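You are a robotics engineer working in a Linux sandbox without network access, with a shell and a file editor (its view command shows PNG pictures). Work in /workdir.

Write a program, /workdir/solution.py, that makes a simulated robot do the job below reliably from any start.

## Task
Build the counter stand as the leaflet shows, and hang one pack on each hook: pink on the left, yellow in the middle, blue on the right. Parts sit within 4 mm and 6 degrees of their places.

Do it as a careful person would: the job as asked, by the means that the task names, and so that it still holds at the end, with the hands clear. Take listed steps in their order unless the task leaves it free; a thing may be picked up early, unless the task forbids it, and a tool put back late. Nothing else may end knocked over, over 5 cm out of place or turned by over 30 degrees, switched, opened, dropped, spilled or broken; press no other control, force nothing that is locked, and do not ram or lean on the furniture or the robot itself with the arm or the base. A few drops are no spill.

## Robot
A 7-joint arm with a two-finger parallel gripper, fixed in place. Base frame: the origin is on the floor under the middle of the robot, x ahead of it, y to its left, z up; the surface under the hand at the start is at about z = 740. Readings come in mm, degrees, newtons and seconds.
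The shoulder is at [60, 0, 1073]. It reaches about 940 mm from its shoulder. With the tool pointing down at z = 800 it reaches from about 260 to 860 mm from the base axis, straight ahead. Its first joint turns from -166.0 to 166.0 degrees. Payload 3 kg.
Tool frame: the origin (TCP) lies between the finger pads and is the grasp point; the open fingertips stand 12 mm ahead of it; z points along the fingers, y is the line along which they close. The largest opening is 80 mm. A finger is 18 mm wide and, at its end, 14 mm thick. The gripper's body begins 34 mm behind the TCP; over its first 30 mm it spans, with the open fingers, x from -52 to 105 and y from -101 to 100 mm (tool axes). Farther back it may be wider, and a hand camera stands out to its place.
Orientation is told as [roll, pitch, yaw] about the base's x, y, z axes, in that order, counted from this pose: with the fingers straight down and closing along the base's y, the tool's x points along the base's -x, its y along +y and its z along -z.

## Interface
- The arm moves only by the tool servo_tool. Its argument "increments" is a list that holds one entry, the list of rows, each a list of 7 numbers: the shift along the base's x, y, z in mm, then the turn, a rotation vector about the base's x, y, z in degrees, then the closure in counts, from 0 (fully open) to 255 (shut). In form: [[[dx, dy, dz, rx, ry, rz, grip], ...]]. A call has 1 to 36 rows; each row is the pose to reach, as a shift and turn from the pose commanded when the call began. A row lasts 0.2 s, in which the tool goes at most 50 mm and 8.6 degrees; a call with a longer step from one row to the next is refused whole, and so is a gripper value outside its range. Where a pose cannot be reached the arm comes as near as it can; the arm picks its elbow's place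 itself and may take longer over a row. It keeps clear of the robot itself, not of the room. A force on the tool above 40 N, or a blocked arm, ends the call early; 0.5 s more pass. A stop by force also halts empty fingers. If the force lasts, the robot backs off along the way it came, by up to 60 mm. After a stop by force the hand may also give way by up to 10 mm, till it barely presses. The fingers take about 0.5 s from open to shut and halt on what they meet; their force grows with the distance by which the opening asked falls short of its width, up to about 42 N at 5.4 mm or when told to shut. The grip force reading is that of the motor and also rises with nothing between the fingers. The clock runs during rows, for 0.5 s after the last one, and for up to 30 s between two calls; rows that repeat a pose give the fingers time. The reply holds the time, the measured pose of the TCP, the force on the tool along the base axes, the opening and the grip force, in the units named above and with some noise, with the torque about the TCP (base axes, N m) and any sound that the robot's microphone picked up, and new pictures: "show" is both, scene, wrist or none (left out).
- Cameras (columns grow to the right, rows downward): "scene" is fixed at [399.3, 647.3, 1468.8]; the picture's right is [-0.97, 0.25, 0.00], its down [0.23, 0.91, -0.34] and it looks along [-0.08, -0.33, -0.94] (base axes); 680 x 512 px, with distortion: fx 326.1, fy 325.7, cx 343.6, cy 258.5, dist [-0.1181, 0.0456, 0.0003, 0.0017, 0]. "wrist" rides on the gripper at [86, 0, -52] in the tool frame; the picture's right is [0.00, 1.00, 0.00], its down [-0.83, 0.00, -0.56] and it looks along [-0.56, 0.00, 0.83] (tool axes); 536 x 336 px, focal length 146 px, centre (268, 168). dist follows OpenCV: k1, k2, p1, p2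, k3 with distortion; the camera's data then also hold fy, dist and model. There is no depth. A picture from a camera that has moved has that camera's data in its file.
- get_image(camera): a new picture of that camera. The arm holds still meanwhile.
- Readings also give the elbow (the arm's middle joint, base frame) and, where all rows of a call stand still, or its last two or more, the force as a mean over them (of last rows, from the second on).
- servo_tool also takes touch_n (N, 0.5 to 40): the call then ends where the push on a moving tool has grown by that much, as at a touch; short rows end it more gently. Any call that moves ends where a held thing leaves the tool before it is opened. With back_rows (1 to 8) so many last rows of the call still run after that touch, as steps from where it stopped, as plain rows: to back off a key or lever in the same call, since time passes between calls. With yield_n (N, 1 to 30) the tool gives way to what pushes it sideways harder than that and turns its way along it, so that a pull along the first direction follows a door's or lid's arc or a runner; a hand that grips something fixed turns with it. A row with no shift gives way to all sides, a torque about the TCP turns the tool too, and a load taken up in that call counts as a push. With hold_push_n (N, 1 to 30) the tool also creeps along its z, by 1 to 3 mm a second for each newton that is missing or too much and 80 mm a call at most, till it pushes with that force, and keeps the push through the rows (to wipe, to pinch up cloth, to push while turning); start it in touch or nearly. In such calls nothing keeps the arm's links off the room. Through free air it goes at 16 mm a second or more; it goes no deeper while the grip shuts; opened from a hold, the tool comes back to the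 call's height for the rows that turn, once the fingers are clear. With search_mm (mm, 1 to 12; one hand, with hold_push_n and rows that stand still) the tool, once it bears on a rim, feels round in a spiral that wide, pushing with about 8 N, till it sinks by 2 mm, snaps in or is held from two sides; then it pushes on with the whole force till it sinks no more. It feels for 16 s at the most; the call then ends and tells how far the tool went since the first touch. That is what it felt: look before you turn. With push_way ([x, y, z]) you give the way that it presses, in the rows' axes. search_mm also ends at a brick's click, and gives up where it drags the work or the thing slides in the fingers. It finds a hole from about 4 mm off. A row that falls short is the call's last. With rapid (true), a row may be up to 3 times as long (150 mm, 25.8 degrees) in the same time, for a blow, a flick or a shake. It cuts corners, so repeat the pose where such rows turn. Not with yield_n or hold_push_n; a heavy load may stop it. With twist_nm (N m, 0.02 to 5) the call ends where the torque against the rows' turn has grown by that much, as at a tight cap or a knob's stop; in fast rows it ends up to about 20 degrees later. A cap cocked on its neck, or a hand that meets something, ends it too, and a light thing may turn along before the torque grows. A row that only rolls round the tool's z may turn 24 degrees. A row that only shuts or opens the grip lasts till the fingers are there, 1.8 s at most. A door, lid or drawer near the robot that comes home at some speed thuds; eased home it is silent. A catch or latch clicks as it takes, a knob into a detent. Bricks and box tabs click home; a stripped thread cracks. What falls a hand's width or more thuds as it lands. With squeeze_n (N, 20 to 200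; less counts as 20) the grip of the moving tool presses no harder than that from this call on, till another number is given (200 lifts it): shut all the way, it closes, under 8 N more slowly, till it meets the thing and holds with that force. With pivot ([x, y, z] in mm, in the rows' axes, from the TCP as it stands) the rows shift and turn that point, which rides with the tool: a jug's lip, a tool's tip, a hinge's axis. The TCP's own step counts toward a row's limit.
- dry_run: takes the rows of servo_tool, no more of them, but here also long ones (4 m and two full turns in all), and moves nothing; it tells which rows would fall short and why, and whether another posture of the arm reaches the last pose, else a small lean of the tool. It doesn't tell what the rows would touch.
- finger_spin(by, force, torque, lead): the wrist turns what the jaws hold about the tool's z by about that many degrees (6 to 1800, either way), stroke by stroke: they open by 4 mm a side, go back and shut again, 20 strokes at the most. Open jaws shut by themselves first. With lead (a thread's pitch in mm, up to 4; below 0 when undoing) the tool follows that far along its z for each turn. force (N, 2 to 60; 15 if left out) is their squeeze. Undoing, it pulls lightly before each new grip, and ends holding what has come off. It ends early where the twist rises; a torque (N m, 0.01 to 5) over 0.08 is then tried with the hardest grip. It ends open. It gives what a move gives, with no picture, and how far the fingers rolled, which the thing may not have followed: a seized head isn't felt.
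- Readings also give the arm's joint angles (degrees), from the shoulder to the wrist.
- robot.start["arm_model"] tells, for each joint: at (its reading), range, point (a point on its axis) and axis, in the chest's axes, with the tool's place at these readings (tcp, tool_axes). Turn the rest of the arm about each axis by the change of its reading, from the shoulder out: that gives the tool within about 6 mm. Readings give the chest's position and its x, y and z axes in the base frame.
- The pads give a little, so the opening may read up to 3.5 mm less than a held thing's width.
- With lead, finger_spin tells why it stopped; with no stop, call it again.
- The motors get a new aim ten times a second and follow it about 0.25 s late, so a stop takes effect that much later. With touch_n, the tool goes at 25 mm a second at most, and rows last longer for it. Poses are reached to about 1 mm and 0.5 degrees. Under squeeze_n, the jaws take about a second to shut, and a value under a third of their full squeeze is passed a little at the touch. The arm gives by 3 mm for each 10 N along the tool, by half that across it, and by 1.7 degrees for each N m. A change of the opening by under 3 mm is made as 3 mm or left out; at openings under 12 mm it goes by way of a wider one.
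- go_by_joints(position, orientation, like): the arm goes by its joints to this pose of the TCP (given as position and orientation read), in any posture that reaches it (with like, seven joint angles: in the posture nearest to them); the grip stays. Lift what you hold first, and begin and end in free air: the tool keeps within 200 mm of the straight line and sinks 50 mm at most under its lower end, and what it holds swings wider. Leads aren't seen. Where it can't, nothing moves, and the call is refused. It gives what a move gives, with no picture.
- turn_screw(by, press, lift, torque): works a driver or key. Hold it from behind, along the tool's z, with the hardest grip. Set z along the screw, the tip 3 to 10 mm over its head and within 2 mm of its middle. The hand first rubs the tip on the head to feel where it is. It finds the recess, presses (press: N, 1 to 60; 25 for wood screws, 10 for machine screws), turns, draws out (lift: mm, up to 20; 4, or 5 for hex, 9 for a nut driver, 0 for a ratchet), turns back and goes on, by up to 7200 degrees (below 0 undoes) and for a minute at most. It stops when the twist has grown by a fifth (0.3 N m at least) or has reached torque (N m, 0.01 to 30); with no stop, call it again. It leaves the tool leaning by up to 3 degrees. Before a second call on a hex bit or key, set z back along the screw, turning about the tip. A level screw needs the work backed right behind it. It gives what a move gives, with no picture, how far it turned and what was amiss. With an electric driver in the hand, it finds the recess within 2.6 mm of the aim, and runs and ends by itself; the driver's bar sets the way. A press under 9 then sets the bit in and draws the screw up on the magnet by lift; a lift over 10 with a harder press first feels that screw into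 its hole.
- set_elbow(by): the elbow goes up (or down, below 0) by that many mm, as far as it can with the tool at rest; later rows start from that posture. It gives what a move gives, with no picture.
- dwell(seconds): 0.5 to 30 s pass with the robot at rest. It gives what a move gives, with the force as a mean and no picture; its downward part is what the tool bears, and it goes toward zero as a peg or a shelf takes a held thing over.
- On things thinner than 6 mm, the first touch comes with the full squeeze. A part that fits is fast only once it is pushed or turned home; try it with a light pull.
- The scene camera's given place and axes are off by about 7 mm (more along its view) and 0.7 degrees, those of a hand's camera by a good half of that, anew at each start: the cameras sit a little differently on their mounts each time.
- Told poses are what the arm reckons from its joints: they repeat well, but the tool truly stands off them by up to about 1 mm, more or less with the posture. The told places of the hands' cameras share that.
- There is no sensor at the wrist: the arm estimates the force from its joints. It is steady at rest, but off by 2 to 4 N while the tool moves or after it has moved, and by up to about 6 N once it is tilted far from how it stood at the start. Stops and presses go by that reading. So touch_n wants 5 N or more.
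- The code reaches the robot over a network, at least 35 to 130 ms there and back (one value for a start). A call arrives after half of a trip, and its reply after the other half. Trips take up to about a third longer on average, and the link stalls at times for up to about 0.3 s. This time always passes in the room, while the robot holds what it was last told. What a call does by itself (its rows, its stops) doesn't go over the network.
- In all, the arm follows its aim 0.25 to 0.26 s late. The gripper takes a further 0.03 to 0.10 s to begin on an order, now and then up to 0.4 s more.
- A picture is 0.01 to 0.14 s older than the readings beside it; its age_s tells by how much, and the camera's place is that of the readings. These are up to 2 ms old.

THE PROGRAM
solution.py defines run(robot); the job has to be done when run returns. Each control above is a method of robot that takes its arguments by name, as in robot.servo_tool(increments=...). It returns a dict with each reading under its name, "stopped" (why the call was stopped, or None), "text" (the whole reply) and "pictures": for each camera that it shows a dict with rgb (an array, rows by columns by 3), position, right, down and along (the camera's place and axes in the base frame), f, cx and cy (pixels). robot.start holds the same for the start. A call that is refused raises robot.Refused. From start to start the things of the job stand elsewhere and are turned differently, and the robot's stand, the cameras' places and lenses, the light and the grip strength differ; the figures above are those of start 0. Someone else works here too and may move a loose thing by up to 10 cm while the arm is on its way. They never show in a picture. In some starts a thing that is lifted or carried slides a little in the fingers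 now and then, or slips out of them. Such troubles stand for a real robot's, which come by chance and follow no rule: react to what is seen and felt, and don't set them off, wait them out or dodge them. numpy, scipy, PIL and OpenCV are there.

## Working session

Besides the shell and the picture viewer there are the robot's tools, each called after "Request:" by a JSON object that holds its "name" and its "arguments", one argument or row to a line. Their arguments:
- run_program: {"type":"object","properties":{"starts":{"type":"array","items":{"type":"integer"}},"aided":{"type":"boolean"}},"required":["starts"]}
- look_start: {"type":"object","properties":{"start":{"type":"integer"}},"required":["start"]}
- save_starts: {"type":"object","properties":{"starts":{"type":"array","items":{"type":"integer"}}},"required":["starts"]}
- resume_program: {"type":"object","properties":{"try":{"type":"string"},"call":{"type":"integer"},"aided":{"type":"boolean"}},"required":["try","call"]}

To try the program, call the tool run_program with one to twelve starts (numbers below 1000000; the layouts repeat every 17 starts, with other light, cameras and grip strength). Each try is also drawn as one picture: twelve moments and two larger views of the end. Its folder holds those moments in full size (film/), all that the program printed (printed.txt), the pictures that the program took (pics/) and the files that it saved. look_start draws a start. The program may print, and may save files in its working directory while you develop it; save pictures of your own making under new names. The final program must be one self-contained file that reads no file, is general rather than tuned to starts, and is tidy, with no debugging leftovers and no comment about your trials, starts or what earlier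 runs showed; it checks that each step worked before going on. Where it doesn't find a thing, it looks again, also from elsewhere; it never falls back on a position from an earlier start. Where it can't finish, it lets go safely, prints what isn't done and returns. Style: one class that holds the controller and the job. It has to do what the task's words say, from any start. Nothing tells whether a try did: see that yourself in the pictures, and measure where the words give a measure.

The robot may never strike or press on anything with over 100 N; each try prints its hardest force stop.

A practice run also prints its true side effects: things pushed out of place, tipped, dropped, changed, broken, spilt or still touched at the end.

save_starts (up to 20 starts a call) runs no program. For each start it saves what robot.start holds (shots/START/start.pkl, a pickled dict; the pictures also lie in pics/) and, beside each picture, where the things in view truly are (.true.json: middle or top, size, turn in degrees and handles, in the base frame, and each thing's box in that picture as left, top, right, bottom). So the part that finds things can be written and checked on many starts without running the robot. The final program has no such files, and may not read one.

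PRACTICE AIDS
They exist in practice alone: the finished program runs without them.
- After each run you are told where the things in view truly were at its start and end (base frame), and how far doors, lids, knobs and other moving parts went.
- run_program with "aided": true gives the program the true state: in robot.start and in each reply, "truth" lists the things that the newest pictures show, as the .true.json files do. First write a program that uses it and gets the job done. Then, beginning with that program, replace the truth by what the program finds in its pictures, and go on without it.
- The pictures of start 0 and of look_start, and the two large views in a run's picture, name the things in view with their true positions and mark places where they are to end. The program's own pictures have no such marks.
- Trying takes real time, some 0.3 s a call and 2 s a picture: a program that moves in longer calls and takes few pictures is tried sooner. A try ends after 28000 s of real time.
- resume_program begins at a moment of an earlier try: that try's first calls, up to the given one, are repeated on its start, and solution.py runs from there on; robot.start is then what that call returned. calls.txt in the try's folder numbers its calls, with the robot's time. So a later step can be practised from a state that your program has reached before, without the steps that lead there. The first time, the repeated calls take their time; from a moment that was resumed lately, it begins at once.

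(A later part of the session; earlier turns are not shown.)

```bash
cd /workdir; ls; ls dev src; wc -l src/*; free -m; ls runs | tail -30
```

```text
dev
pics
runs
shots
solution.py
src
start0
v
dev:
all.pkl
arm.py
b1.pkl
b2.pkl
b3.pkl
cs.py
drop.py
ed.py
ev.sh
ex1.py
ex2.py
ex3.py
ex_base.py
fake.py
fitlib.py
gd.py
ge.py
h1.py
lib.py
log.py
loose.pkl
ls.sh
m_base.py
m_parts.py
mk.py
ms.py
o2
off.py
py
r1.py
r2.py
replay.py
slides.py
src_v1
srch.py
st.py
stray.py
t1.py
t2.py
t3.py
t4.py
t5.py
t6.py
tv.py
ub.pkl

src:
a_geometry.py
b2_robot.py
b3_handling.py
b_parts.py
c_vision.py
d_motion.py
e_job.py
  221 src/a_geometry.py
   35 src/b2_robot.py
  173 src/b3_handling.py
  141 src/b_parts.py
  377 src/c_vision.py
  206 src/d_motion.py
  519 src/e_job.py
 1672 total
               total        used        free      shared  buff/cache   available
Mem:            3984         369        3557          13         290        3614
Swap:              0           0           0
013_start6
013_start7
013_start8
014_start1
014_start13
014_start14
014_start5
014_start6
014_start7
014_start8
015_start13
015_start14
015_start2
015_start5
015_start6
015_start7
015_start8
015_start9
016_start0
016_start1
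016_start10
016_start11
016_start12
016_start15
016_start16
016_start2
016_start3
016_start4
016_start5
016_start7
```

```bash
cd /workdir/src; cat a_geometry* b_parts* b2_robot*
```

```text
"""Builds the counter stand and hangs the packs on its hooks.

Lengths are in mm, angles in degrees, poses are 4 x 4 matrices.  All work is done in the stand's
frame: its origin lies on the table midway between the sockets, x points to the back, y to the
left and z up.  A part's own frame has these axes when the part is in its place.
"""
import itertools
from functools import partial
from types import SimpleNamespace as Record

import cv2
import numpy as np
from numpy.linalg import inv, norm
from scipy.spatial import cKDTree
from scipy.spatial.transform import Rotation


def pose(x=0.0, y=0.0, z=0.0, rx=0.0, ry=0.0, rz=0.0):
    """A shift with turns about the fixed x, y and z axes, in that order."""
    result = np.eye(4)
    result[:3, :3] = Rotation.from_euler("xyz", [rx, ry, rz], degrees=True).as_matrix()
    result[:3, 3] = x, y, z
    return result


def shifts(points):
    """The poses that shift to these points without a turn."""
    result = np.tile(np.eye(4), points.shape[:-1] + (1, 1))
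    result[..., :3, 3] = points
    return result


def from_twist(twists):
    """The poses of one or many rows of a shift and a rotation vector."""
    twists = np.array(twists, float)
    result = shifts(twists[..., :3])
    result[..., :3, :3] = Rotation.from_rotvec(twists[..., 3:], degrees=True).as_matrix()
    return result


def from_lines(starts, ends, sideways):
    """Poses midway between points, with x along the line and y as near to sideways as can be."""
    x = (ends - starts) / norm(ends - starts, axis=-1, keepdims=True)
    z = np.cross(x, sideways)
    z /= norm(z, axis=-1, keepdims=True)
    result = shifts((starts + ends) / 2)
    result[..., :3, :3] = np.stack([x, np.cross(z, x), z], -1)
    return result


def difference(start, end):
    """The shift and rotation vector, in the outer frame, that lead from one pose to another."""
    turn = Rotation.from_matrix(end[..., :3, :3] @ start[..., :3, :3].swapaxes(-1, -2))
    return np.concatenate([end[..., :3, 3] - start[..., :3, 3], turn.as_rotvec(degrees=True)], -1)


def moved(start, step):
    """A pose after a shift and a turn about its own origin, both given in the outer frame."""
    result = from_twist(step)
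    result[..., :3, :3] = result[..., :3, :3] @ start[:3, :3]
    result[..., :3, 3] += start[:3, 3]
    return result


def around(goal, steps):
    """The poses that lie off a goal by these steps, taken along the outer frame's axes."""
    return moved(goal, difference(np.eye(4), np.array(steps)))


def heading(poses):
    """How far poses are turned about the vertical."""
    return np.degrees(np.arctan2(poses[..., 1, 0] - poses[..., 0, 1], poses[..., 0, 0] + poses[..., 1, 1]))


def interpolate(corners, shift, turn, pause=False):
    """Poses along straight legs, in steps no longer than given; a pause repeats each sharp corner."""
    poses, way = [corners[0]], np.zeros(3)
    for start, end in zip(corners, corners[1:]):
        leg = difference(start, end)
        count = int(np.ceil(max(norm(leg[:3]) / shift, norm(leg[3:]) / turn) - 0.01))
        if pause and count and norm(way) > 10 and way @ leg[:3] < 0.8 * norm(way) * norm(leg[:3]):
            poses.append(start)
        if count:
            poses.extend(moved(start, np.outer(np.arange(1, count + 1) / count, leg)))
            way = leg[:3] / count
    return np.array(poses)


def transform(poses, points):
    """Points in the outer frame of one pose or of each of many."""
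    return points @ poses[..., :3, :3].swapaxes(-1, -2) + poses[..., None, :3, 3]


def lattice(xs, ys, zs):
    return np.stack(np.meshgrid(xs, ys, zs, indexing="ij"), -1).reshape(-1, 3).astype(float)


def ramp(value, low, high):
    return np.clip((value - low) / (high - low), 0, 1)


def cramp(gap):
    """What it costs to work with so little room."""
    return np.maximum(10 - gap, 0) ** 2 / 8


def prism(profile, axis, low, high):
    """The corners of a convex profile drawn out along one axis."""
    count = len(profile)
    corners = np.empty((2 * count, 3))
    corners[:, [a for a in range(3) if a != axis]] = np.tile(profile, (2, 1))
    corners[:, axis] = np.repeat([low, high], count)
    return corners


def box(x0, x1, y0, y1, z0, z1):
    return prism([(x0, y0), (x1, y0), (x1, y1), (x0, y1)], 2, z0, z1)


def wall(outer, inner, low, top, lead, axis, start, end):
    """One side of a slot, with a lead-in at its upper inner edge."""
    profile = [(outer, low), (outer, top), (inner + np.sign(outer - inner) * lead, top),
               (inner, top - 1.6 * lead), (inner, low)]
    return prism(profile, axis, start, end)


def faces(corners):
    """Eight outward planes that bound a prism."""
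    count = len(corners) // 2
    triples = [(0, 1, 2), (count, count + 1, count + 2)]
    triples += [(i % count, (i + 1) % count, count + i % count) for i in range(6)]
    a, b, c = corners[np.array(triples).T]
    normals = np.cross(b - a, c - a)
    normals *= (np.sign((normals * (a - corners.mean(0))).sum(1)) / norm(normals, axis=1))[:, None]
    return np.c_[normals, -(normals * a).sum(1)]


def shape(*solids):
    """A body made of (colour, prism) pairs, with what vision and planning need to know of it."""
    corners = [solid for _, solid in solids]
    planes = np.array([faces(solid) for solid in corners])
    points, ways, shades = [], [], []
    for colour, solid in solids:
        count = len(solid) // 2
        for i in range(count):
            j = (i + 1) % count
            for a, b in solid[[[i, j], [count + i, count + j], [i, count + i]]]:
                length = norm(b - a)
                pieces = int(min(length / 2, 6 + length / 8))
                points += [a + (b - a) * (k + 0.5) / pieces for k in range(pieces)]
                ways += [(b - a) / length] * pieces
                shades += [colour] * pieces
    points, ways = np.array(points), np.array(ways)
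    across = np.cross(ways, [0.31, 0.57, 0.76])
    across /= norm(across, axis=1, keepdims=True)
    angles = (np.arange(24) * np.pi / 12 + 0.05)[:, None, None]
    ring = points + 0.15 * (np.cos(angles) * across + np.sin(angles) * np.cross(ways, across))
    buried = np.any([(ring @ p[:, :3].T + p[:, 3] < 0).all(-1) for p in planes], 0).sum(0)
    real = (buried != 12) & (buried < 23)
    low, high = (np.array([bound(solid, 0) for solid in corners]) for bound in (np.min, np.max))
    return Record(solids=solids, corners=np.vstack(corners), planes=planes, points=points[real], ways=ways[real],
                  shades=np.array(shades)[real], centres=(low + high) / 2, halves=(high - low) / 2,
                  middle=(low.min(0) + high.max(0)) / 2, size=high.max(0) - low.min(0),
                  colours=sorted({colour for colour, _ in solids} - {"clear"}))


def block(*bounds):
    """The shape of a plain obstacle."""
    return shape(("clear", box(*bounds)))


def point_gaps(offsets, halves):
    """How far points lie outside upright boxes, given from the boxes' centres."""
    return norm(np.maximum(np.abs(offsets) - halves, 0), axis=-1)


def box_gaps(offsets, axes, halves, upright_halves):
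    """How far turned boxes are from upright ones at the least, by their separating axes."""
    own = axes.swapaxes(1, 2)
    crossed = np.cross(own[:, :, None], np.eye(3)).reshape(-1, 9, 3)
    lengths = norm(crossed, axis=2, keepdims=True)
    crossed = np.where(lengths > 0.01, crossed / (lengths + 1e-9), own[:, :1])
    ways = np.concatenate([own, np.broadcast_to(np.eye(3), own.shape), crossed], 1)
    gaps = (np.abs(ways @ offsets[..., None]) - np.abs(ways @ axes) @ halves[..., None]
            - np.abs(ways) @ upright_halves[..., None])
    return gaps[..., 0].max(1)


def hidden(points, eye, body):
    """Whether a body stands between the eye and each point."""
    planes = body.shape.planes @ inv(body.pose)
    near = planes[..., :3] @ points.T + planes[..., 3:] + 0.05
    far = planes[..., :3] @ eye[:, None] + planes[..., 3:]
    with np.errstate(divide="ignore", invalid="ignore"):
        crossing = near / (near - far)
    enter = np.where(far < near, crossing, 0).max(1)
    leave = np.where(far >= near, crossing, 1).min(1)
    return (np.minimum(leave, 1) > np.maximum(enter, 0)).any(0)


def overlap(thing, other):
    """The share of a thing's edges that lie in or close by another thing."""
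    points = transform(inv(other.pose) @ thing.pose, thing.shape.points)
    outside = np.abs(points[:, None] - other.shape.centres) - other.shape.halves
    return np.mean(outside.max(2).min(1) < 6)


def middle_of(thing):
    return thing.pose @ shifts(thing.shape.middle)


def levelled(thing):
    """The pose of a long thing once it has rolled onto its nearest face."""
    axis = thing.shape.size.argmax()
    _, first, second = np.roll(thing.pose[2, :3], -axis)
    roll = (np.degrees(np.arctan2(second, first)) + 45) % 90 - 45
    return middle_of(thing) @ from_twist(roll * np.eye(6)[3 + axis]) @ shifts(-thing.shape.middle)


QUARTER_TURNS = from_twist(np.pad(Rotation.create_group("O").as_rotvec(degrees=True), ((0, 0), (3, 0))))

SIDES = (1, -1)

# The stand's measures.
POST_Y = 140.0
SOCKET_FLOOR = 14.3
CRADLE_FLOORS = (91.5, 213.5)
CRADLE_X = -12.3
SLOT_FLOOR = 264.3
POST_LENGTH = 284.5
CHANNEL_X = -99.0
CHANNEL_FLOOR = 16.0
NOTCHES = {"pink": 85.0, "yellow": 0.0, "blue": -85.0}
BAR_HEIGHT = 22.0
NOTCH_FLOOR = 17.0
HOOK_DROOP = -2.0
ARM_TOP = -14.2
PACK_X = -34.0
HOLE = (72.0, 84.3)
HEADER_TAB = 8.0


def base_shape():
    solids = [("white", box(-109.8, 39.3, -164.5, 164.5, 2.3, 12.6))]
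    for s in SIDES:
        solids.append(("dark", wall(CHANNEL_X + 5.8 * s, CHANNEL_X + 2 * s, 12.6, 24.2, 1, 1, -124.7, 124.7)))
        solids.append(("dark", box(CHANNEL_X - 2, CHANNEL_X + 2, 121.8 * s, 124.7 * s, 12.6, 24.2)))
        for y in (POST_Y, -POST_Y):
            solids.append(("white", wall(12.2 * s, 8.2 * s, 12.6, 47.2, 1.5, 1, y - 14.2, y + 14.2)))
            solids.append(("white", wall(y + 14.2 * s, y + 10.2 * s, 12.6, 47.2, 1.5, 0, -8.2, 8.2)))
    return shape(*solids)


def upright_shape():
    solids = [("white", box(-8, 8, -10, 10, 0, SLOT_FLOOR))]
    solids += [("white", wall(8 * s, 2 * s, SLOT_FLOOR, POST_LENGTH, 2.9, 1, -10, 10)) for s in SIDES]
    for z in CRADLE_FLOORS:
        solids.append(("dark", box(-20.5, -8, -10, 10, z - 7, z)))
        solids.append(("dark", wall(-20.5, -16.5, z, z + 16.5, 1.6, 1, -10, 10)))
    return shape(*solids)


def bar_shape():
    profile = [(-4, 0), (4, 0), (4, 14.8), (2.6, NOTCH_FLOOR), (-2.6, NOTCH_FLOOR), (-4, 14.8)]
    solids = [prism(profile, 1, -150.7, 150.7)]
    for s in SIDES:
        solids.append(box(-7.9, 7.9, 150.7 * s, 157 * s, 0, BAR_HEIGHT))
        solids.append(wall(150.7 * s, 94.5 * s, 1, BAR_HEIGHT, 1.9, 0, -4, 4))
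        land = [(9.5, 1), (75.5, 1), (75.5, 19), (73.6, BAR_HEIGHT), (11.4, BAR_HEIGHT), (9.5, 19)]
        solids.append(prism(np.array(land) * (s, 1), 0, -4, 4))
    return shape(*[("orange", solid) for solid in solids])


def hook_shape():
    tip = [(-54.1, ARM_TOP), (-54.1, ARM_TOP - 2.9), (-60.8, -12.4), (-60.8, -11.4)]
    solids = [box(-7.7, 7.4, -8.7, 8.7, 0, 18.8), box(-7.7, -4.1, -8.7, 8.7, -17.5, 0),
              box(4.1, 7.4, -8.7, 8.7, -10.7, 0), box(-54.1, -7.7, -4.1, 4.1, ARM_TOP - 2.9, ARM_TOP),
              prism(tip, 1, -4.1, 4.1)]
    return shape(*[("dark", solid) for solid in solids])


def pack_shape(colour):
    spans = [(-32, 32, 0, HOLE[0]), (-32, -10, *HOLE), (10, 32, *HOLE), (-32, 32, HOLE[1], 91)]
    return shape(*[(colour, box(-1.1, 1.1, *span)) for span in spans], ("clear", box(-7, 7, -25, 25, 13, 55)))


def header_shape():
    tab = [(-128, HEADER_TAB), (-128, 4), (-124, 0), (124, 0), (128, 4), (128, HEADER_TAB)]
    return shape(("purple", box(-1.5, 1.5, -154, 154, HEADER_TAB, 68)), ("purple", prism(tab, 0, -1.5, 1.5)))


def card_marks(colour, half_length, rows, top, blanks):
    """The marks of a long card; its blanks, in the print or in notches, tell which way up it is."""
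    along = np.linspace(4 - half_length, half_length - 4, 11)
    around = np.vstack([lattice(0, (half_length + 7, -half_length - 7), np.linspace(*rows, 3)),
                        lattice(0, along[::3], (-7, top + 7))])
    return [(colour, lattice(0, along, rows), 0.9), (colour, around, -0.7), (colour, blanks, -0.4),
            (colour, blanks * (1, 1, -1) + (0, 0, top), 0.4)]


def pack_kind(colour):
    face = np.vstack([lattice(0, (-28, -16, 16, 28), (61, 74, 87)), lattice(0, (-29, 29), (20, 40))])
    around = np.vstack([lattice(0, (-39, 39), (40, 64, 86)), lattice(0, (-24, 0, 24), 98)])
    return Record(shape=pack_shape(colour), key=(0, 0, 63), cell=4, rest=pose(z=8), two_faced=True,
                  marks=[(colour, face, 1), (colour, around, -0.7)])


BASE_RIM = np.vstack([lattice((-124, 53), np.linspace(-150, 150, 5), 6), lattice((-95, -55, -15), (-178, 178), 6)])

# For each kind of thing: its shape; a key point that shows its first colour and the grid on which
# that point is sought; how it stands in its holder; whether it is the same after half a turn; and
# marks, groups of points that do (weight above 0) or do not (below 0) show a colour.
KINDS = {
    "base": Record(
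        shape=base_shape(), key=(-35, 0, 12), cell=12, rest=pose(), two_faced=False,
        marks=[("bright", lattice((-80, -50, -22, 30), np.linspace(-155, 155, 6), 12), 1.6),
               ("bright", lattice(CHANNEL_X, np.linspace(-115, 115, 9), 22), -0.6),
               ("bright", BASE_RIM, -0.7), ("white", BASE_RIM, -0.3), ("dark", BASE_RIM, -1.2)]),
    "leaflet": Record(
        shape=shape(("white", box(-1, 1, -215, 215, 0, 298))), key=(0, 0, 8), cell=8, rest=pose(ry=30),
        two_faced=False,
        marks=[("white", np.vstack([lattice(0, np.linspace(-205, 205, 9), 7), lattice(0, (-207, 207), (35, 70))]), 1),
               ("white", np.vstack([lattice(0, np.linspace(-205, 205, 9), -9), lattice(0, (-226, 226), (10, 40))]), -1)]),
    "upright": Record(
        shape=upright_shape(), key=(-16, 0, 96), cell=4, rest=pose(z=8), two_faced=False,
        marks=[("dark", lattice(-17, (-5, 5), (90, 102, 212, 224)), 0.6),
               ("white", lattice(0, (-5, 5), (55, 70, 140, 160, 180, 255, 275)), 0.4),
               ("dark", lattice(-17, (-19, 19), (96, 218)), -0.3),
               ("dark", lattice(-12, 0, (68, 126, 190, 248)), -0.3)]),
    "bar": Record(
        shape=bar_shape(), key=(0, 0, 9), cell=4, rest=pose(z=4), two_faced=True,
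        marks=[("orange", lattice(0, np.linspace(-152, 152, 17), 10), 1),
               ("orange", lattice((-3, 3), (-165, 165), (7, 15)), -0.3),
               ("orange", np.vstack([lattice((-16, 16), (-120, -40, 40, 120), 10),
                                     lattice(0, (-120, 120), (-10, 32))]), -0.3)]),
    "strip": Record(
        shape=shape(("yellow", box(-1.5, 1.5, -120, 120, 0, 35))), key=(0, 0, 29), cell=4, rest=pose(z=8),
        two_faced=True, marks=card_marks("yellow", 120, (5, 32), 35, lattice(0, np.linspace(-62, 62, 16), (24, 27)))),
    "header": Record(
        shape=header_shape(), key=(0, 0, 58), cell=5, rest=pose(z=8), two_faced=True,
        marks=card_marks("purple", 154, (14, 62), 68, lattice(0, (-148, -136, 136, 148), 3))),
    "hook": Record(
        shape=hook_shape(), key=(0, 0, 9), cell=3, rest=pose(z=40, ry=HOOK_DROOP), two_faced=False,
        marks=[("dark", np.vstack([lattice((-4, 4), (-5, 5), (4, 15)), lattice(-6, (-5, 5), -10)]), 0.5),
               ("dark", lattice(np.linspace(-18, -55, 6), 0, -15.5), 0.5),
               ("dark", np.vstack([lattice((-30, -50), (-11, 11), -15.5), [(-70, 0, -14), (-35, 0, 2), (-35, 0, -30)],
                                   [(0, 18, 12), (0, -18, 12), (17, 0, 12), (0, 0, 29)]]), -0.6)]),
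    **{colour: pack_kind(colour) for colour in NOTCHES},
}



# What holds a part that stands ready, in that part's frame.
HOLDERS = {"upright": block(-13, 13, -15, 15, -8, 29), "hook": block(-4, 4, -20, 20, -40, 0),
           **dict.fromkeys(NOTCHES, block(-6, 6, -38, 38, -8, 12))}


def new_thing(name, place, views=(), body=None):
    """A thing is sure while its pose is known, and astray once it has left where it stood ready."""
    kind = KINDS.get(name)
    return Record(name=name, kind=kind, shape=body or kind.shape, pose=place, origin=place, views=list(views), score=0,
                  sure=True, astray=False)

# The tool with its fingers straight down and its camera towards -x.
DOWN = np.diag([-1.0, 1.0, -1.0, 1.0])

# The shut hand in the tool's frame: its body, its fingers and what stands out above them.
FINGER = [box(-9, 9, 0, 15, -6, 12), box(-10, 10, 3, 21, -14, -6), box(-10.5, 10.5, 7, 26, -34, -14)]
HAND = np.array([box(-21, 21, -101, 101, -62, -34), *(solid * (1, s, 1) for s in SIDES for solid in FINGER),
                 box(-31, 31, -101, 101, -105, -55), box(-52, -28, -16, 16, -92, -45), box(72, 105, -15, 15, -80, -42),
                 box(28, 72, -15, 15, -100, -60), box(-25, 25, -100, 105, -145, -105)])
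HAND_SIDES = np.array([0, 1, 1, 1, -1, -1, -1, 0, 0, 0, 0, 0])
HAND_HALVES = np.ptp(HAND, axis=1) / 2

# Balls that cover the arm: sideways, lengthways and radius on the forearm, from the wrist; and
# outwards, along the tool and radius on the wrist.
FOREARM = np.array([(55, 0, 55), (80, 0, 50), (90, -55, 40), (85, -95, 36), (70, -135, 38), (45, -180, 48),
                    (0, -220, 60), (0, -300, 60), (0, -380, 62)])
WRIST = np.array([(0, 0, 52), (44, 0, 50), (88, -35, 48), (88, 10, 48), (88, 55, 47), (88, 85, 45)])
TRUNK = block(-200, 110, -110, 110, -900, 100)
SCENE_CAMERA = block(-45, 45, -45, 45, -25, 300)

# The joints keep off a stretched elbow, a straight wrist and an elbow swung far out.
EASY_LOW = (-180, -180, -100, 36, -180, 0, -360)
EASY_HIGH = (180, 180, 100, 180, 180, 180, 360)
EASE_PER_DEGREE = np.array([1, 1, 0.5, 0.7, 1, 0.8, 1])

# A gap that is wide enough, the height of the holders' plates, and that of all that may lie unseen.
ROOMY = 20.0
PLATES = 8.0
CLUTTER = 42.0


def hand_solids(openings):
    """The corners of the hand's boxes at one opening or at each of many."""
    return HAND + np.multiply.outer(openings, HAND_SIDES)[..., None, None] * (0, 0.5, 0)
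```

```bash
cd /workdir/src; cat b3_handling.py d_motion.py
```

```text
# A grasp: the tool's pose in the part's frame, the part's width there, how much deeper the fingers
# feel for the surface under a thin part, and how little the grasp is liked.
GRASP = np.dtype([("pose", float, (4, 4)), ("width", float), ("sink", float), ("cost", float)])


def usual_grasps(width, headings, spots, pitches):
    """Grasps from above at spots given as (towards the camera, up); the first spot and pitch are the best."""
    return [(pose(rz=yaw) @ pose(x=-spot[0], z=spot[1], ry=pitch) @ DOWN, width, 0,
             abs(pitch - pitches[0]) / 12 + norm(np.subtract(spot, spots[0]) / (20, 5)))
            for yaw, spot, pitch in itertools.product(headings, spots, pitches)]


def other_grasps(body, cores):
    """Grasps on a part's cores from all sides, as far as the hand keeps clear of the rest of it."""
    grasps = []
    for core, turn, offset, pitch, deep in itertools.product(cores, QUARTER_TURNS, OFFSETS, PITCHES, (True, False)):
        length, width, depth = np.abs(np.ptp(core, axis=0) @ turn[:3, :3])
        thin, flush = depth < 5 and width > 20, abs(body.size @ turn[:3, 2]) < 5
        if width > 70 or abs(offset) > max(length / 2 - 6, 0) or flush and pitch or depth < 15 and not deep:
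            continue
        reach = -1.5 if thin else np.clip(depth - 1.5, 6.5, 16) - 4 * (not deep)
        cos, sin = np.cos(np.radians(pitch)), abs(np.sin(np.radians(pitch)))
        pad = reach - depth / 2 - 9 * (cos + sin)
        tool = shifts(core.mean(0)) @ turn @ pose(x=offset, z=pad, ry=pitch) @ pose(z=-3)
        centres = transform(tool, hand_solids(width + 6).mean(1))
        part, solid = np.indices((len(HAND), len(body.centres))).reshape(2, -1)
        gaps = box_gaps(centres[part] - body.centres[solid], np.tile(tool[:3, :3], (len(part), 1, 1)),
                        HAND_HALVES[part], body.halves[solid])
        if gaps.min() > 2:
            cost = 6 + abs(pitch) / (6 if thin else 15) + np.hypot(offset, pad) / 20 + 5 * (not deep)
            grasps.append((tool, width, thin * 10 / cos, cost))
    return grasps


def slot_tries(slack, last_slack):
    """Shifts with which a part is tried in a slot, each with how far short of its place it may seem to stop."""
    nudges = [(0, 0), (0, 0), (1.5, 0), (-1.5, 0), (0, 2), (0, -2), (0, 6), (0, -6)]
    return [(x, y, 0, slack) for x, y in nudges] + [(0, 0, 0, last_slack)]


def handling(name, spare, usual, entry, tries, cores, rolls=(0,), rests=(), perches=()):
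    """How a kind of part is taken and put.

    The fingers open by a spare width to take it, and a roll tips the hand away from a neighbour.  The
    entry is the way into its place, as poses in the frame of that place.  To be taken anew, it is
    set down on the table in one of its rests, or on top of an upright in one of its perches.
    """
    grasps = np.rec.array(usual + other_grasps(KINDS[name].shape, cores), GRASP)
    return Record(spare=spare, usual=grasps[:len(usual)], grasps=grasps, entry=entry, tries=tries, rolls=rolls,
                  rests=rests, perches=perches)


def flat(height, middle):
    """The poses of a part that lies on either face, with its middle over the origin."""
    return [pose(z=height, ry=90 * s) @ pose(z=-middle) for s in SIDES]


ACROSS = (90, -90)
LEANS = (0, -12, 12, -24, 24, -6, 6, -16, 16, -19, 20, 30, 36)
ROLLS = (0, -6, 6, -11, 11, -17, 17)
OFFSETS = (0, -25, 25, -45, 45, -60, 60, -110, 110)
PITCHES = (0, -22, 22, -45, 45)
HOOK_ON_BACK = pose(z=7.4, ry=90) @ pose(z=-3)
HANDLING = {
    "upright": handling(
        "upright", 24, usual_grasps(20, (0,), [(0, 264)], (-25, -15, -35, 0)), [pose(z=58), pose(z=-4.5)],
        slot_tries(5, 12), [box(-8, 8, -10, 10, 0, POST_LENGTH)], rests=[pose()]),
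    "strip": handling(
        "strip", 11, usual_grasps(3, ACROSS, [(30, 31), (30, 35), (30, 39)], LEANS[:3]), [pose(z=40), pose(z=-3)],
        slot_tries(5, 16), [box(-1.5, 1.5, -120, 120, 0, 35)], ROLLS, [pose()], flat(1.5, 17.5)),
    "bar": handling(
        "bar", 16, usual_grasps(8, ACROSS, [(0, 15), *itertools.product((22, -22, 55, -55), (18, 24.5))], LEANS[:5]),
        [pose(-25, 3, 29), pose(-4, 3, 23, rz=-1.5), pose(-4, -1.5, 23, rz=-1.5), pose(0.3, -1.5, 23), pose(0.3, 0, 19),
         pose(z=-4)], slot_tries(3, 7), 
        [box(-4, 4, near * s, far * s, 0, BAR_HEIGHT) for s in SIDES for near, far in ((9.5, 75.5), (95, 130))], ROLLS, [pose()], flat(4, 10)),
    "hook": handling(
        "hook", 16, usual_grasps(15.1, ACROSS, [(0, 14)], LEANS),
        [pose(-2, 0, 42), pose(-2, 0, 13), pose(0.3, 0, 13), pose(z=-3)], slot_tries(3.5, 4.5),
        [box(-7.7, 7.4, -8.7, 8.7, 0, 18.8), box(-48, -32, -4.1, 4.1, ARM_TOP - 2.9, ARM_TOP)], perches=[HOOK_ON_BACK],
        rests=[pose(z=17.5), HOOK_ON_BACK, pose(z=8.7, rx=90), pose(z=8.7, rx=-90)]),
    "header": handling(
        "header", 17, usual_grasps(3, ACROSS, [(0, 56), (30, 56)], LEANS[:5]),
        [pose(z=50, ry=2.5), pose(z=-4, ry=2.5)], slot_tries(13, 17), [box(-1.5, 1.5, -124, 124, 0, 68)],
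        rests=[pose()], perches=flat(1.5, 35)),
    **dict.fromkeys(NOTCHES, handling(
        "pink", 11, usual_grasps(2.2, ACROSS, [(-21, 92.5)], LEANS[:7]),
        [pose(x=-42, z=32), pose(x=-40, z=6), pose(z=6), pose(z=0.7)],
        [(0, y, z, 15) for y, z in ((0, 0), (0, 4), (0, -4), (0, 8), (5, 1), (-5, 1))],
        [box(-1.1, 1.1, -32, 32, 0, 91)], perches=flat(7, 37))),
}
SET_DOWN = [pose(z=40), pose(z=7), pose(z=-5)]
BACK = pose(z=-52)
LEVEL = 0.15
LIFT = pose(z=52)
SLIDES = np.arange(-1.0, 20)


def grasps_for(thing):
    """A part's grasps; to pinch a card that lies aslant, both fingers come down to its lower edge."""
    grasps = HANDLING[thing.name].grasps.copy()
    for grasp, flip in itertools.product(grasps, (0, 180) if abs(thing.pose[2, 0]) > 0.87 else ()):
        at = thing.pose @ pose(rz=flip)
        tips = at @ grasp.pose @ pose(z=12)
        if grasp.sink and tips[2, 2] < 0:
            across = tips[:3, 1]
            turn = np.degrees(np.cross(across, across * (1, 1, 0)))
            grasp.pose = inv(at) @ moved(tips, np.r_[0, 0, -abs(across[2]) * grasp.width / 2, turn]) @ pose(z=-12)
    return grasps


def opening_for(thing, width, roll=0):
    return np.minimum(width + HANDLING[thing.name].spare + abs(roll) / 5, 80)


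COUNTS = {"leaflet": 1, "header": 1, "strip": 1, "bar": 2, "upright": 2, "pink": 2, "yellow": 2, "blue": 2, "hook": 6}
SPREADS = {"base": (8, 8, 0, 0, 0, 3), "leaflet": (8, 8, 4, 0, 0, 3), "bar": (4, 8, 5, 1.5, 0, 3),
           "strip": (4, 8, 4, 0.5, 3, 3), "header": (4, 8, 4, 0.5, 2, 3)}
CLEAR_SCORE = 0.65
FAIR_SCORE = 0.38
LEAST_MATCH = 0.22
TRIES = 10
MOVES = 90

TABLE_HEIGHT = 740.0
TABLE = np.array([(-300, 330), (-560, 640)])
MAP_CELL = 10
PARKING = (-200, 0)
SEARCH_SPOTS = [(-100, 300), (-100, 0), (-130, -300), (120, -300), (120, 0), (0, 500), (-50, -480)]


def stations(*rows):
    """Poses of the tool from rows of (x, y, z, pitch, yaw)."""
    return np.array([pose(x, y, z, ry=pitch, rz=yaw) @ DOWN for x, y, z, pitch, yaw in rows])


# The line, in the tool's frame, along which its camera sees best; and poses from which it looks.
SIGHT = np.array([-0.34, 0, 0.94])
OVERVIEW = stations((-170, -330, 345, 0, 0), (-150, -110, 345, 0, -40), (-130, 130, 345, 0, 40), (-150, 390, 345, 0, 0))
BASE_VIEWS = stations((-60, 40, 120, 0, 80), (-10, 0, 150, -20, 30), (-90, 0, 130, 22, 0), (-60, -20, 120, 0, -80))
STOCK_VIEWS = stations((-190, -230, 220, -10, -25), (-190, -410, 220, -10, 15))
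POST_VIEWS = stations((-90, 70, 280, -8, 0), (-90, -70, 280, -8, 0))
FRONT_VIEWS = stations((-170, 60, 230, -25, 0), (-170, -60, 300, -25, 0))
HOME = pose(-150, 0, 400) @ DOWN


class StandBuilder:
    """Finds the parts with the cameras, and puts them together in the leaflet's order.

    A step that goes wrong raises RuntimeError, and is tried again from what the cameras then show.
    """

    def __init__(self, robot):
        self.robot, self.reply = robot, robot.start
        model, chest = self.reply["arm_model"], np.array(self.reply["chest position"])
        tool = pose(*(chest + model["tcp"]))
        tool[:3, :3] = Rotation.from_matrix(np.transpose(model["tool_axes"])).as_matrix()
        low, high = np.transpose(model["range"])
        self.arm = Record(zero=np.array(model["at"]), points=chest + model["point"], tool=tool,
                          axes=model["axis"] / norm(model["axis"], axis=1, keepdims=True),
                          low=np.maximum(low, EASY_LOW), high=np.minimum(high, EASY_HIGH))
        self.scene_camera = self.reply["pictures"]["scene"]["position"]
        self.frame = pose(z=TABLE_HEIGHT)
        self.mount, self.eye = None, np.eye(4)
        self.white, self.table_tint, self.hand_rim = np.ones(3, np.float32), np.full(3, 9.0), 31
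        self.room = np.zeros(np.ptp(TABLE, axis=1) // MAP_CELL)
        self.random = np.random.default_rng(0)
        self.things, self.snags, self.places = [], [], self._places()
        self.opening, self.held, self.held_width, self.grip = 80.0, None, 0.0, np.eye(4)
        self.hand = None
        self.mishap, self.inspected = None, False



    # ------------------------------------------------------------------ the arm's model

    def _chain(self, joints):
        """For rows of joint angles: the tool's pose, and each joint's point and axis."""
        arm = self.arm
        turns = Rotation.from_rotvec(((joints - arm.zero)[..., None] * arm.axes).reshape(-1, 3), degrees=True)
        links = np.tile(np.eye(4), (len(joints), 8, 1, 1))
        links[:, 0] = inv(self.frame)
        links[:, 1:, :3, :3] = turns.as_matrix().reshape(-1, 7, 3, 3)
        links[:, 1:, :3, 3] = arm.points - (links[:, 1:, :3, :3] @ arm.points[..., None])[..., 0]
        for i in range(1, 8):
            links[:, i] = links[:, i - 1] @ links[:, i]
        points, axes = ((links[:, :7, :3, :3] @ rows[..., None])[..., 0] for rows in (arm.points, arm.axes))
        return links[:, 7] @ arm.tool, points + links[:, :7, :3, 3], axes

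    def _follow(self, paths, joints, free=np.ones(7)):
        """The joints, the arm's balls and its ease (below 0 it fails) as the tool follows each of many paths."""
        tool, points, axes = self._chain(joints)
        record = []
        for targets in paths.swapaxes(0, 1):
            error = difference(tool, targets) * np.repeat([0.001, np.pi / 180], 3)
            effect = np.concatenate([np.cross(axes, tool[:, None, :3, 3] - points) / 1000, axes], 2) * free[:, None]
            step = effect @ np.linalg.solve(effect.swapaxes(1, 2) @ effect + 1e-5 * np.eye(6), error[..., None])
            joints = joints + np.clip(np.degrees(step[..., 0]), -25, 25)
            tool, points, axes = self._chain(joints)
            wrist, along = points[:, None, 4], tool[:, None, :3, 2]
            outwards = np.cross(along, axes[:, None, 5])
            balls = [wrist + FOREARM[:, :1] * axes[:, None, 5] + FOREARM[:, 1:2] * axes[:, None, 4],
                     wrist + WRIST[:, :1] * outwards + WRIST[:, 1:2] * along]
            ease = np.minimum(joints - self.arm.low, self.arm.high - joints) * EASE_PER_DEGREE
            ease = np.minimum(ease.min(1), 25 - 5 * norm(tool[:, :3, 3] - targets[:, :3, 3], axis=1))
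            record.append((joints, np.concatenate(balls, 1), ease))
        return [np.stack(column, 1) for column in zip(*record)]

    def _posture(self, tools):
        """The joints that give these poses of the tool with the elbow at its highest."""
        places = self.frame @ tools @ DOWN
        joints = np.tile(self.arm.zero * (0, 1, 0, 1, 0, 1, 0), (len(tools), 1))
        joints[:, 0] = np.degrees(np.arctan2(places[:, 1, 3], places[:, 0, 3] - self.arm.points[0, 0]))
        joints[:, 6] = joints[:, 0] - heading(places)
        starts = self._chain(joints)[0]
        legs = difference(starts, tools)
        paths = np.array([moved(start, np.outer(np.minimum(np.arange(1, 15) / 12, 1), leg))
                          for start, leg in zip(starts, legs)])
        joints = self._follow(paths, joints, np.array([1, 1, 0, 1, 1, 1, 1]))[0][:, -1]
        middle = (self.arm.low[6] + self.arm.high[6]) / 2
        joints[:, 6] = (joints[:, 6] - middle + 180) % 360 + middle - 180
        return joints

    def _clearance(self, paths, joints, openings, floor, without=None, load=None):
        """The gap that the hand, the arm and a load keep to all else at each step of each path.

        The fingers are to stay above the floor; the rest keeps above the holders' plates as well.
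        """
        count = max(map(len, paths))
        paths = np.array([path[np.minimum(np.arange(count), len(path) - 1)] for path in paths])
        _, balls, ease = self._follow(paths, np.broadcast_to(joints, (len(paths), 7)))
        mounts = shifts(hand_solids(np.broadcast_to(openings, len(paths))).mean(2))
        halves = HAND_HALVES
        if load:
            mounts = np.concatenate([mounts, np.tile(self.grip @ shifts(load.shape.centres), (len(paths), 1, 1, 1))], 1)
            halves = np.vstack([halves, load.shape.halves])
        boxes = (paths[:, :, None] @ mounts[:, None]).reshape(-1, len(halves), 4, 4)
        centres = np.concatenate([boxes[..., :3, 3], balls.reshape(len(boxes), -1, 3)], 1)
        radii = np.r_[norm(halves, axis=1), FOREARM[:, 2] + 4, WRIST[:, 2] + 2]
        depths = np.tile(radii, (len(boxes), 1))
        depths[:, :len(halves)] = (np.abs(boxes[..., 2, :3]) * halves).sum(2)
        floors = np.full(len(radii), max(floor, PLATES))
        floors[np.flatnonzero(HAND_SIDES)] = floor
        gaps = np.minimum(centres[..., 2] - depths - floors, ROOMY)
        fixtures = [Record(shape=body, pose=inv(self.frame) @ shifts(point))
                    for body, point in ((TRUNK, self.arm.points[1]), (SCENE_CAMERA, self.scene_camera))]
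        for body in fixtures + [thing for thing in self.things if thing is not self.held and thing is not without]:
            local = transform(inv(body.pose), centres)
            step, part = np.nonzero(point_gaps(local - body.shape.middle, body.shape.size / 2) - radii < gaps)
            offsets = local[step, part, None] - body.shape.centres
            near = point_gaps(offsets, body.shape.halves) - radii[part, None]
            pair, solid = np.nonzero((near < ROOMY) & (part < len(halves))[:, None])
            axes = body.pose[:3, :3].T @ boxes[step[pair], part[pair], :3, :3]
            near[pair, solid] = box_gaps(offsets[pair, solid], axes, halves[part[pair]], body.shape.halves[solid])
            gaps[step, part] = np.minimum(gaps[step, part], near.min(1))
        return np.minimum(gaps.min(1).reshape(ease.shape), ease)

    def _room_at(self, points):
        """How far the table is bare all round the spots under these points."""
        cells = np.clip((points[..., :2] - TABLE[:, 0]) // MAP_CELL, 0, np.subtract(self.room.shape, 1)).astype(int)
        return self.room[cells[..., 0], cells[..., 1]]

    def _turns(self, goal):
        """The tool's poses as the joints go evenly to a goal; a tool that turns like that keeps them in range."""
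        start, end = np.array(self.reply["joint angles"]), self._posture(goal[None])[0]
        between = np.linspace(start, end, 2 + int(np.abs(end - start)[4:].max() / 40))[1:]
        return np.array([self.tool, *self._chain(between)[0][:-1], goal])

    @staticmethod
    def _routes(turns):
        """Ways through free air, the shortest first, as (length, knots); a knot is a point and a share of the turns."""
        (ax, ay, az), (bx, by, bz) = turns[[0, -1], :3, 3]
        angle = norm(difference(turns[:-1], turns[1:])[:, 3:], axis=1).sum()
        routes = []
        heights = [max(az, bz) + rise for rise in (0, 35, 70, 120, 180, 240, 300, 360)]
        lanes = [(ax, bx), (-115, -115), (-165, -165), (-220, -220)]
        for height, (near, far), plumb, shares in itertools.product(
                heights[:2] + [height for height in heights[2:] if height < 480], lanes, (500, 70, 10),
                [(0, 1), (1, 1), (0, 0)]):
            if height - min(az, bz) > plumb or plumb == 500:
                knots = np.array([(ax, ay, az, 0), (ax, ay, min(height, az + plumb), 0), (near, ay, height, shares[0]),
                                  (far, by, height, shares[1]), (bx, by, min(height, bz + plumb), 1), (bx, by, bz, 1)])
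                routes.append((norm(np.diff(knots * (1, 1, 1, angle), axis=0), axis=1).sum(), knots))
        return sorted(routes, key=lambda route: route[0])

    @staticmethod
    def _corners(knots, turns):
        """The poses of a route."""
        corners = [turns[0]]
        for a, b in zip(knots, knots[1:]):
            for *point, share in np.linspace(a, b, len(turns) if b[3] > a[3] else 2)[1:]:
                corners.append(turns[round(share * (len(turns) - 1))].copy())
                corners[-1][:3, 3] = point
        return corners

    def _plan(self, goal):
        """The poses of a short way to a goal that is tight, if at all, only at its ends; or None.

        A load is carried over bare table rather than over other things.
        """
        turns = self._turns(goal)
        routes, best, least = self._routes(turns), None, np.inf
        while routes and routes[0][0] < least:
            batch, routes = routes[:24], routes[24:]
            corners = [self._corners(knots, turns) for _, knots in batch]
            paths = [interpolate(poses, 20, 7) for poses in corners]
            gaps = self._clearance(paths, self.reply["joint angles"], max(self.opening, self.reply["opening"]),
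                                   CLUTTER, load=self.held)
            for (length, _), poses, path, gap in zip(batch, corners, paths, gaps):
                gap = gap[:len(path)]
                needed = np.minimum(np.maximum.accumulate(gap), np.maximum.accumulate(gap[::-1])[::-1])
                cost = length + 1.5 * ((ROOMY - gap) ** 2).sum()
                if self.held:
                    spots = (path @ self.grip @ shifts(self.held.shape.middle))[:, :3, 3]
                    cost += norm(np.diff(spots[:, :2], axis=0), axis=1) @ ramp(self._room_at(spots[1:]), 50, 10)
                if (gap > np.minimum(needed, 6) - 2).all() and gap[-1] > -25 and cost < least:
                    best, least = poses[1:], cost
        return best

    # ------------------------------------------------------------------ moving

    @staticmethod
    def _tool_in_robot(reply):
        return pose(*reply["position"], *reply["orientation"]) @ DOWN

    @property
    def tool(self):
        return inv(self.frame) @ self._tool_in_robot(self.reply)

    def _servo(self, poses, **options):
        """Sends one call's rows, and keeps track of what is held."""
        steps = difference(self._tool_in_robot(self.reply), self.frame @ poses)
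        closure = round(255 * (1 - self.opening / 80))
        self.reply = self.robot.servo_tool(increments=[[[*step, closure] for step in steps.tolist()]], **options)
        if self.held:
            self.held.pose = self.tool @ self.grip
            if self.reply["opening"] < 0.8:
                lost, self.held = self.held, None
                lost.pose[2, 3] -= transform(lost.pose, lost.shape.corners)[:, 2].min()
                lost.sure = False
                raise RuntimeError(f"the {lost.name} slipped out of the fingers")

    def _run(self, corners, stride, **options):
        """Moves the tool through poses, and tells whether it came to the last one unhindered."""
        rows = interpolate([self.tool, *corners], stride, 7.5, pause=True)
        rows = np.concatenate([rows[1:], rows[-1:]])
        while len(rows):
            turned = norm(difference(self.tool, rows[:36])[:, 3:], axis=1) > 165
            count = turned.argmax() if turned.any() else len(turned)
            self._servo(rows[:count], **options)
            if self.reply["stopped"] or norm(self.tool[:3, 3] - rows[count - 1, :3, 3]) > 5:
                return False
            rows = rows[count:]
        return True

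    def _feel(self, goal, stride=5):
        """Moves slowly, stops at a touch, and tells whether the tool got there or nearly."""
        return self._run([goal], stride, touch_n=8) or norm(self.tool[:3, 3] - goal[:3, 3]) < 2.5

    def _set_opening(self, opening, **options):
        self.opening = opening
        self._servo(np.array([self.tool] * 3), **options)

    def _raise_elbow(self):
        elbow = self._chain(self._posture(self.tool[None]))[1][0, 3]
        if norm(transform(self.frame, elbow[None]) - self.reply["elbow"]) > 35:
            self.reply = self.robot.set_elbow(by=100)

    def _travel(self, goal, detour=True):
        """Goes to a pose, if need be by way of a point high before the stand; tells whether there is a free way."""
        corners = self._plan(goal)
        if corners is None and detour and self._travel(HOME, detour=False):
            corners = self._plan(goal)
        if corners is None:
            return False
        if not self._run(corners, 30 if self.held else 42):
            raise RuntimeError("the arm was stopped on its way")
        self._raise_elbow()
        return True
```

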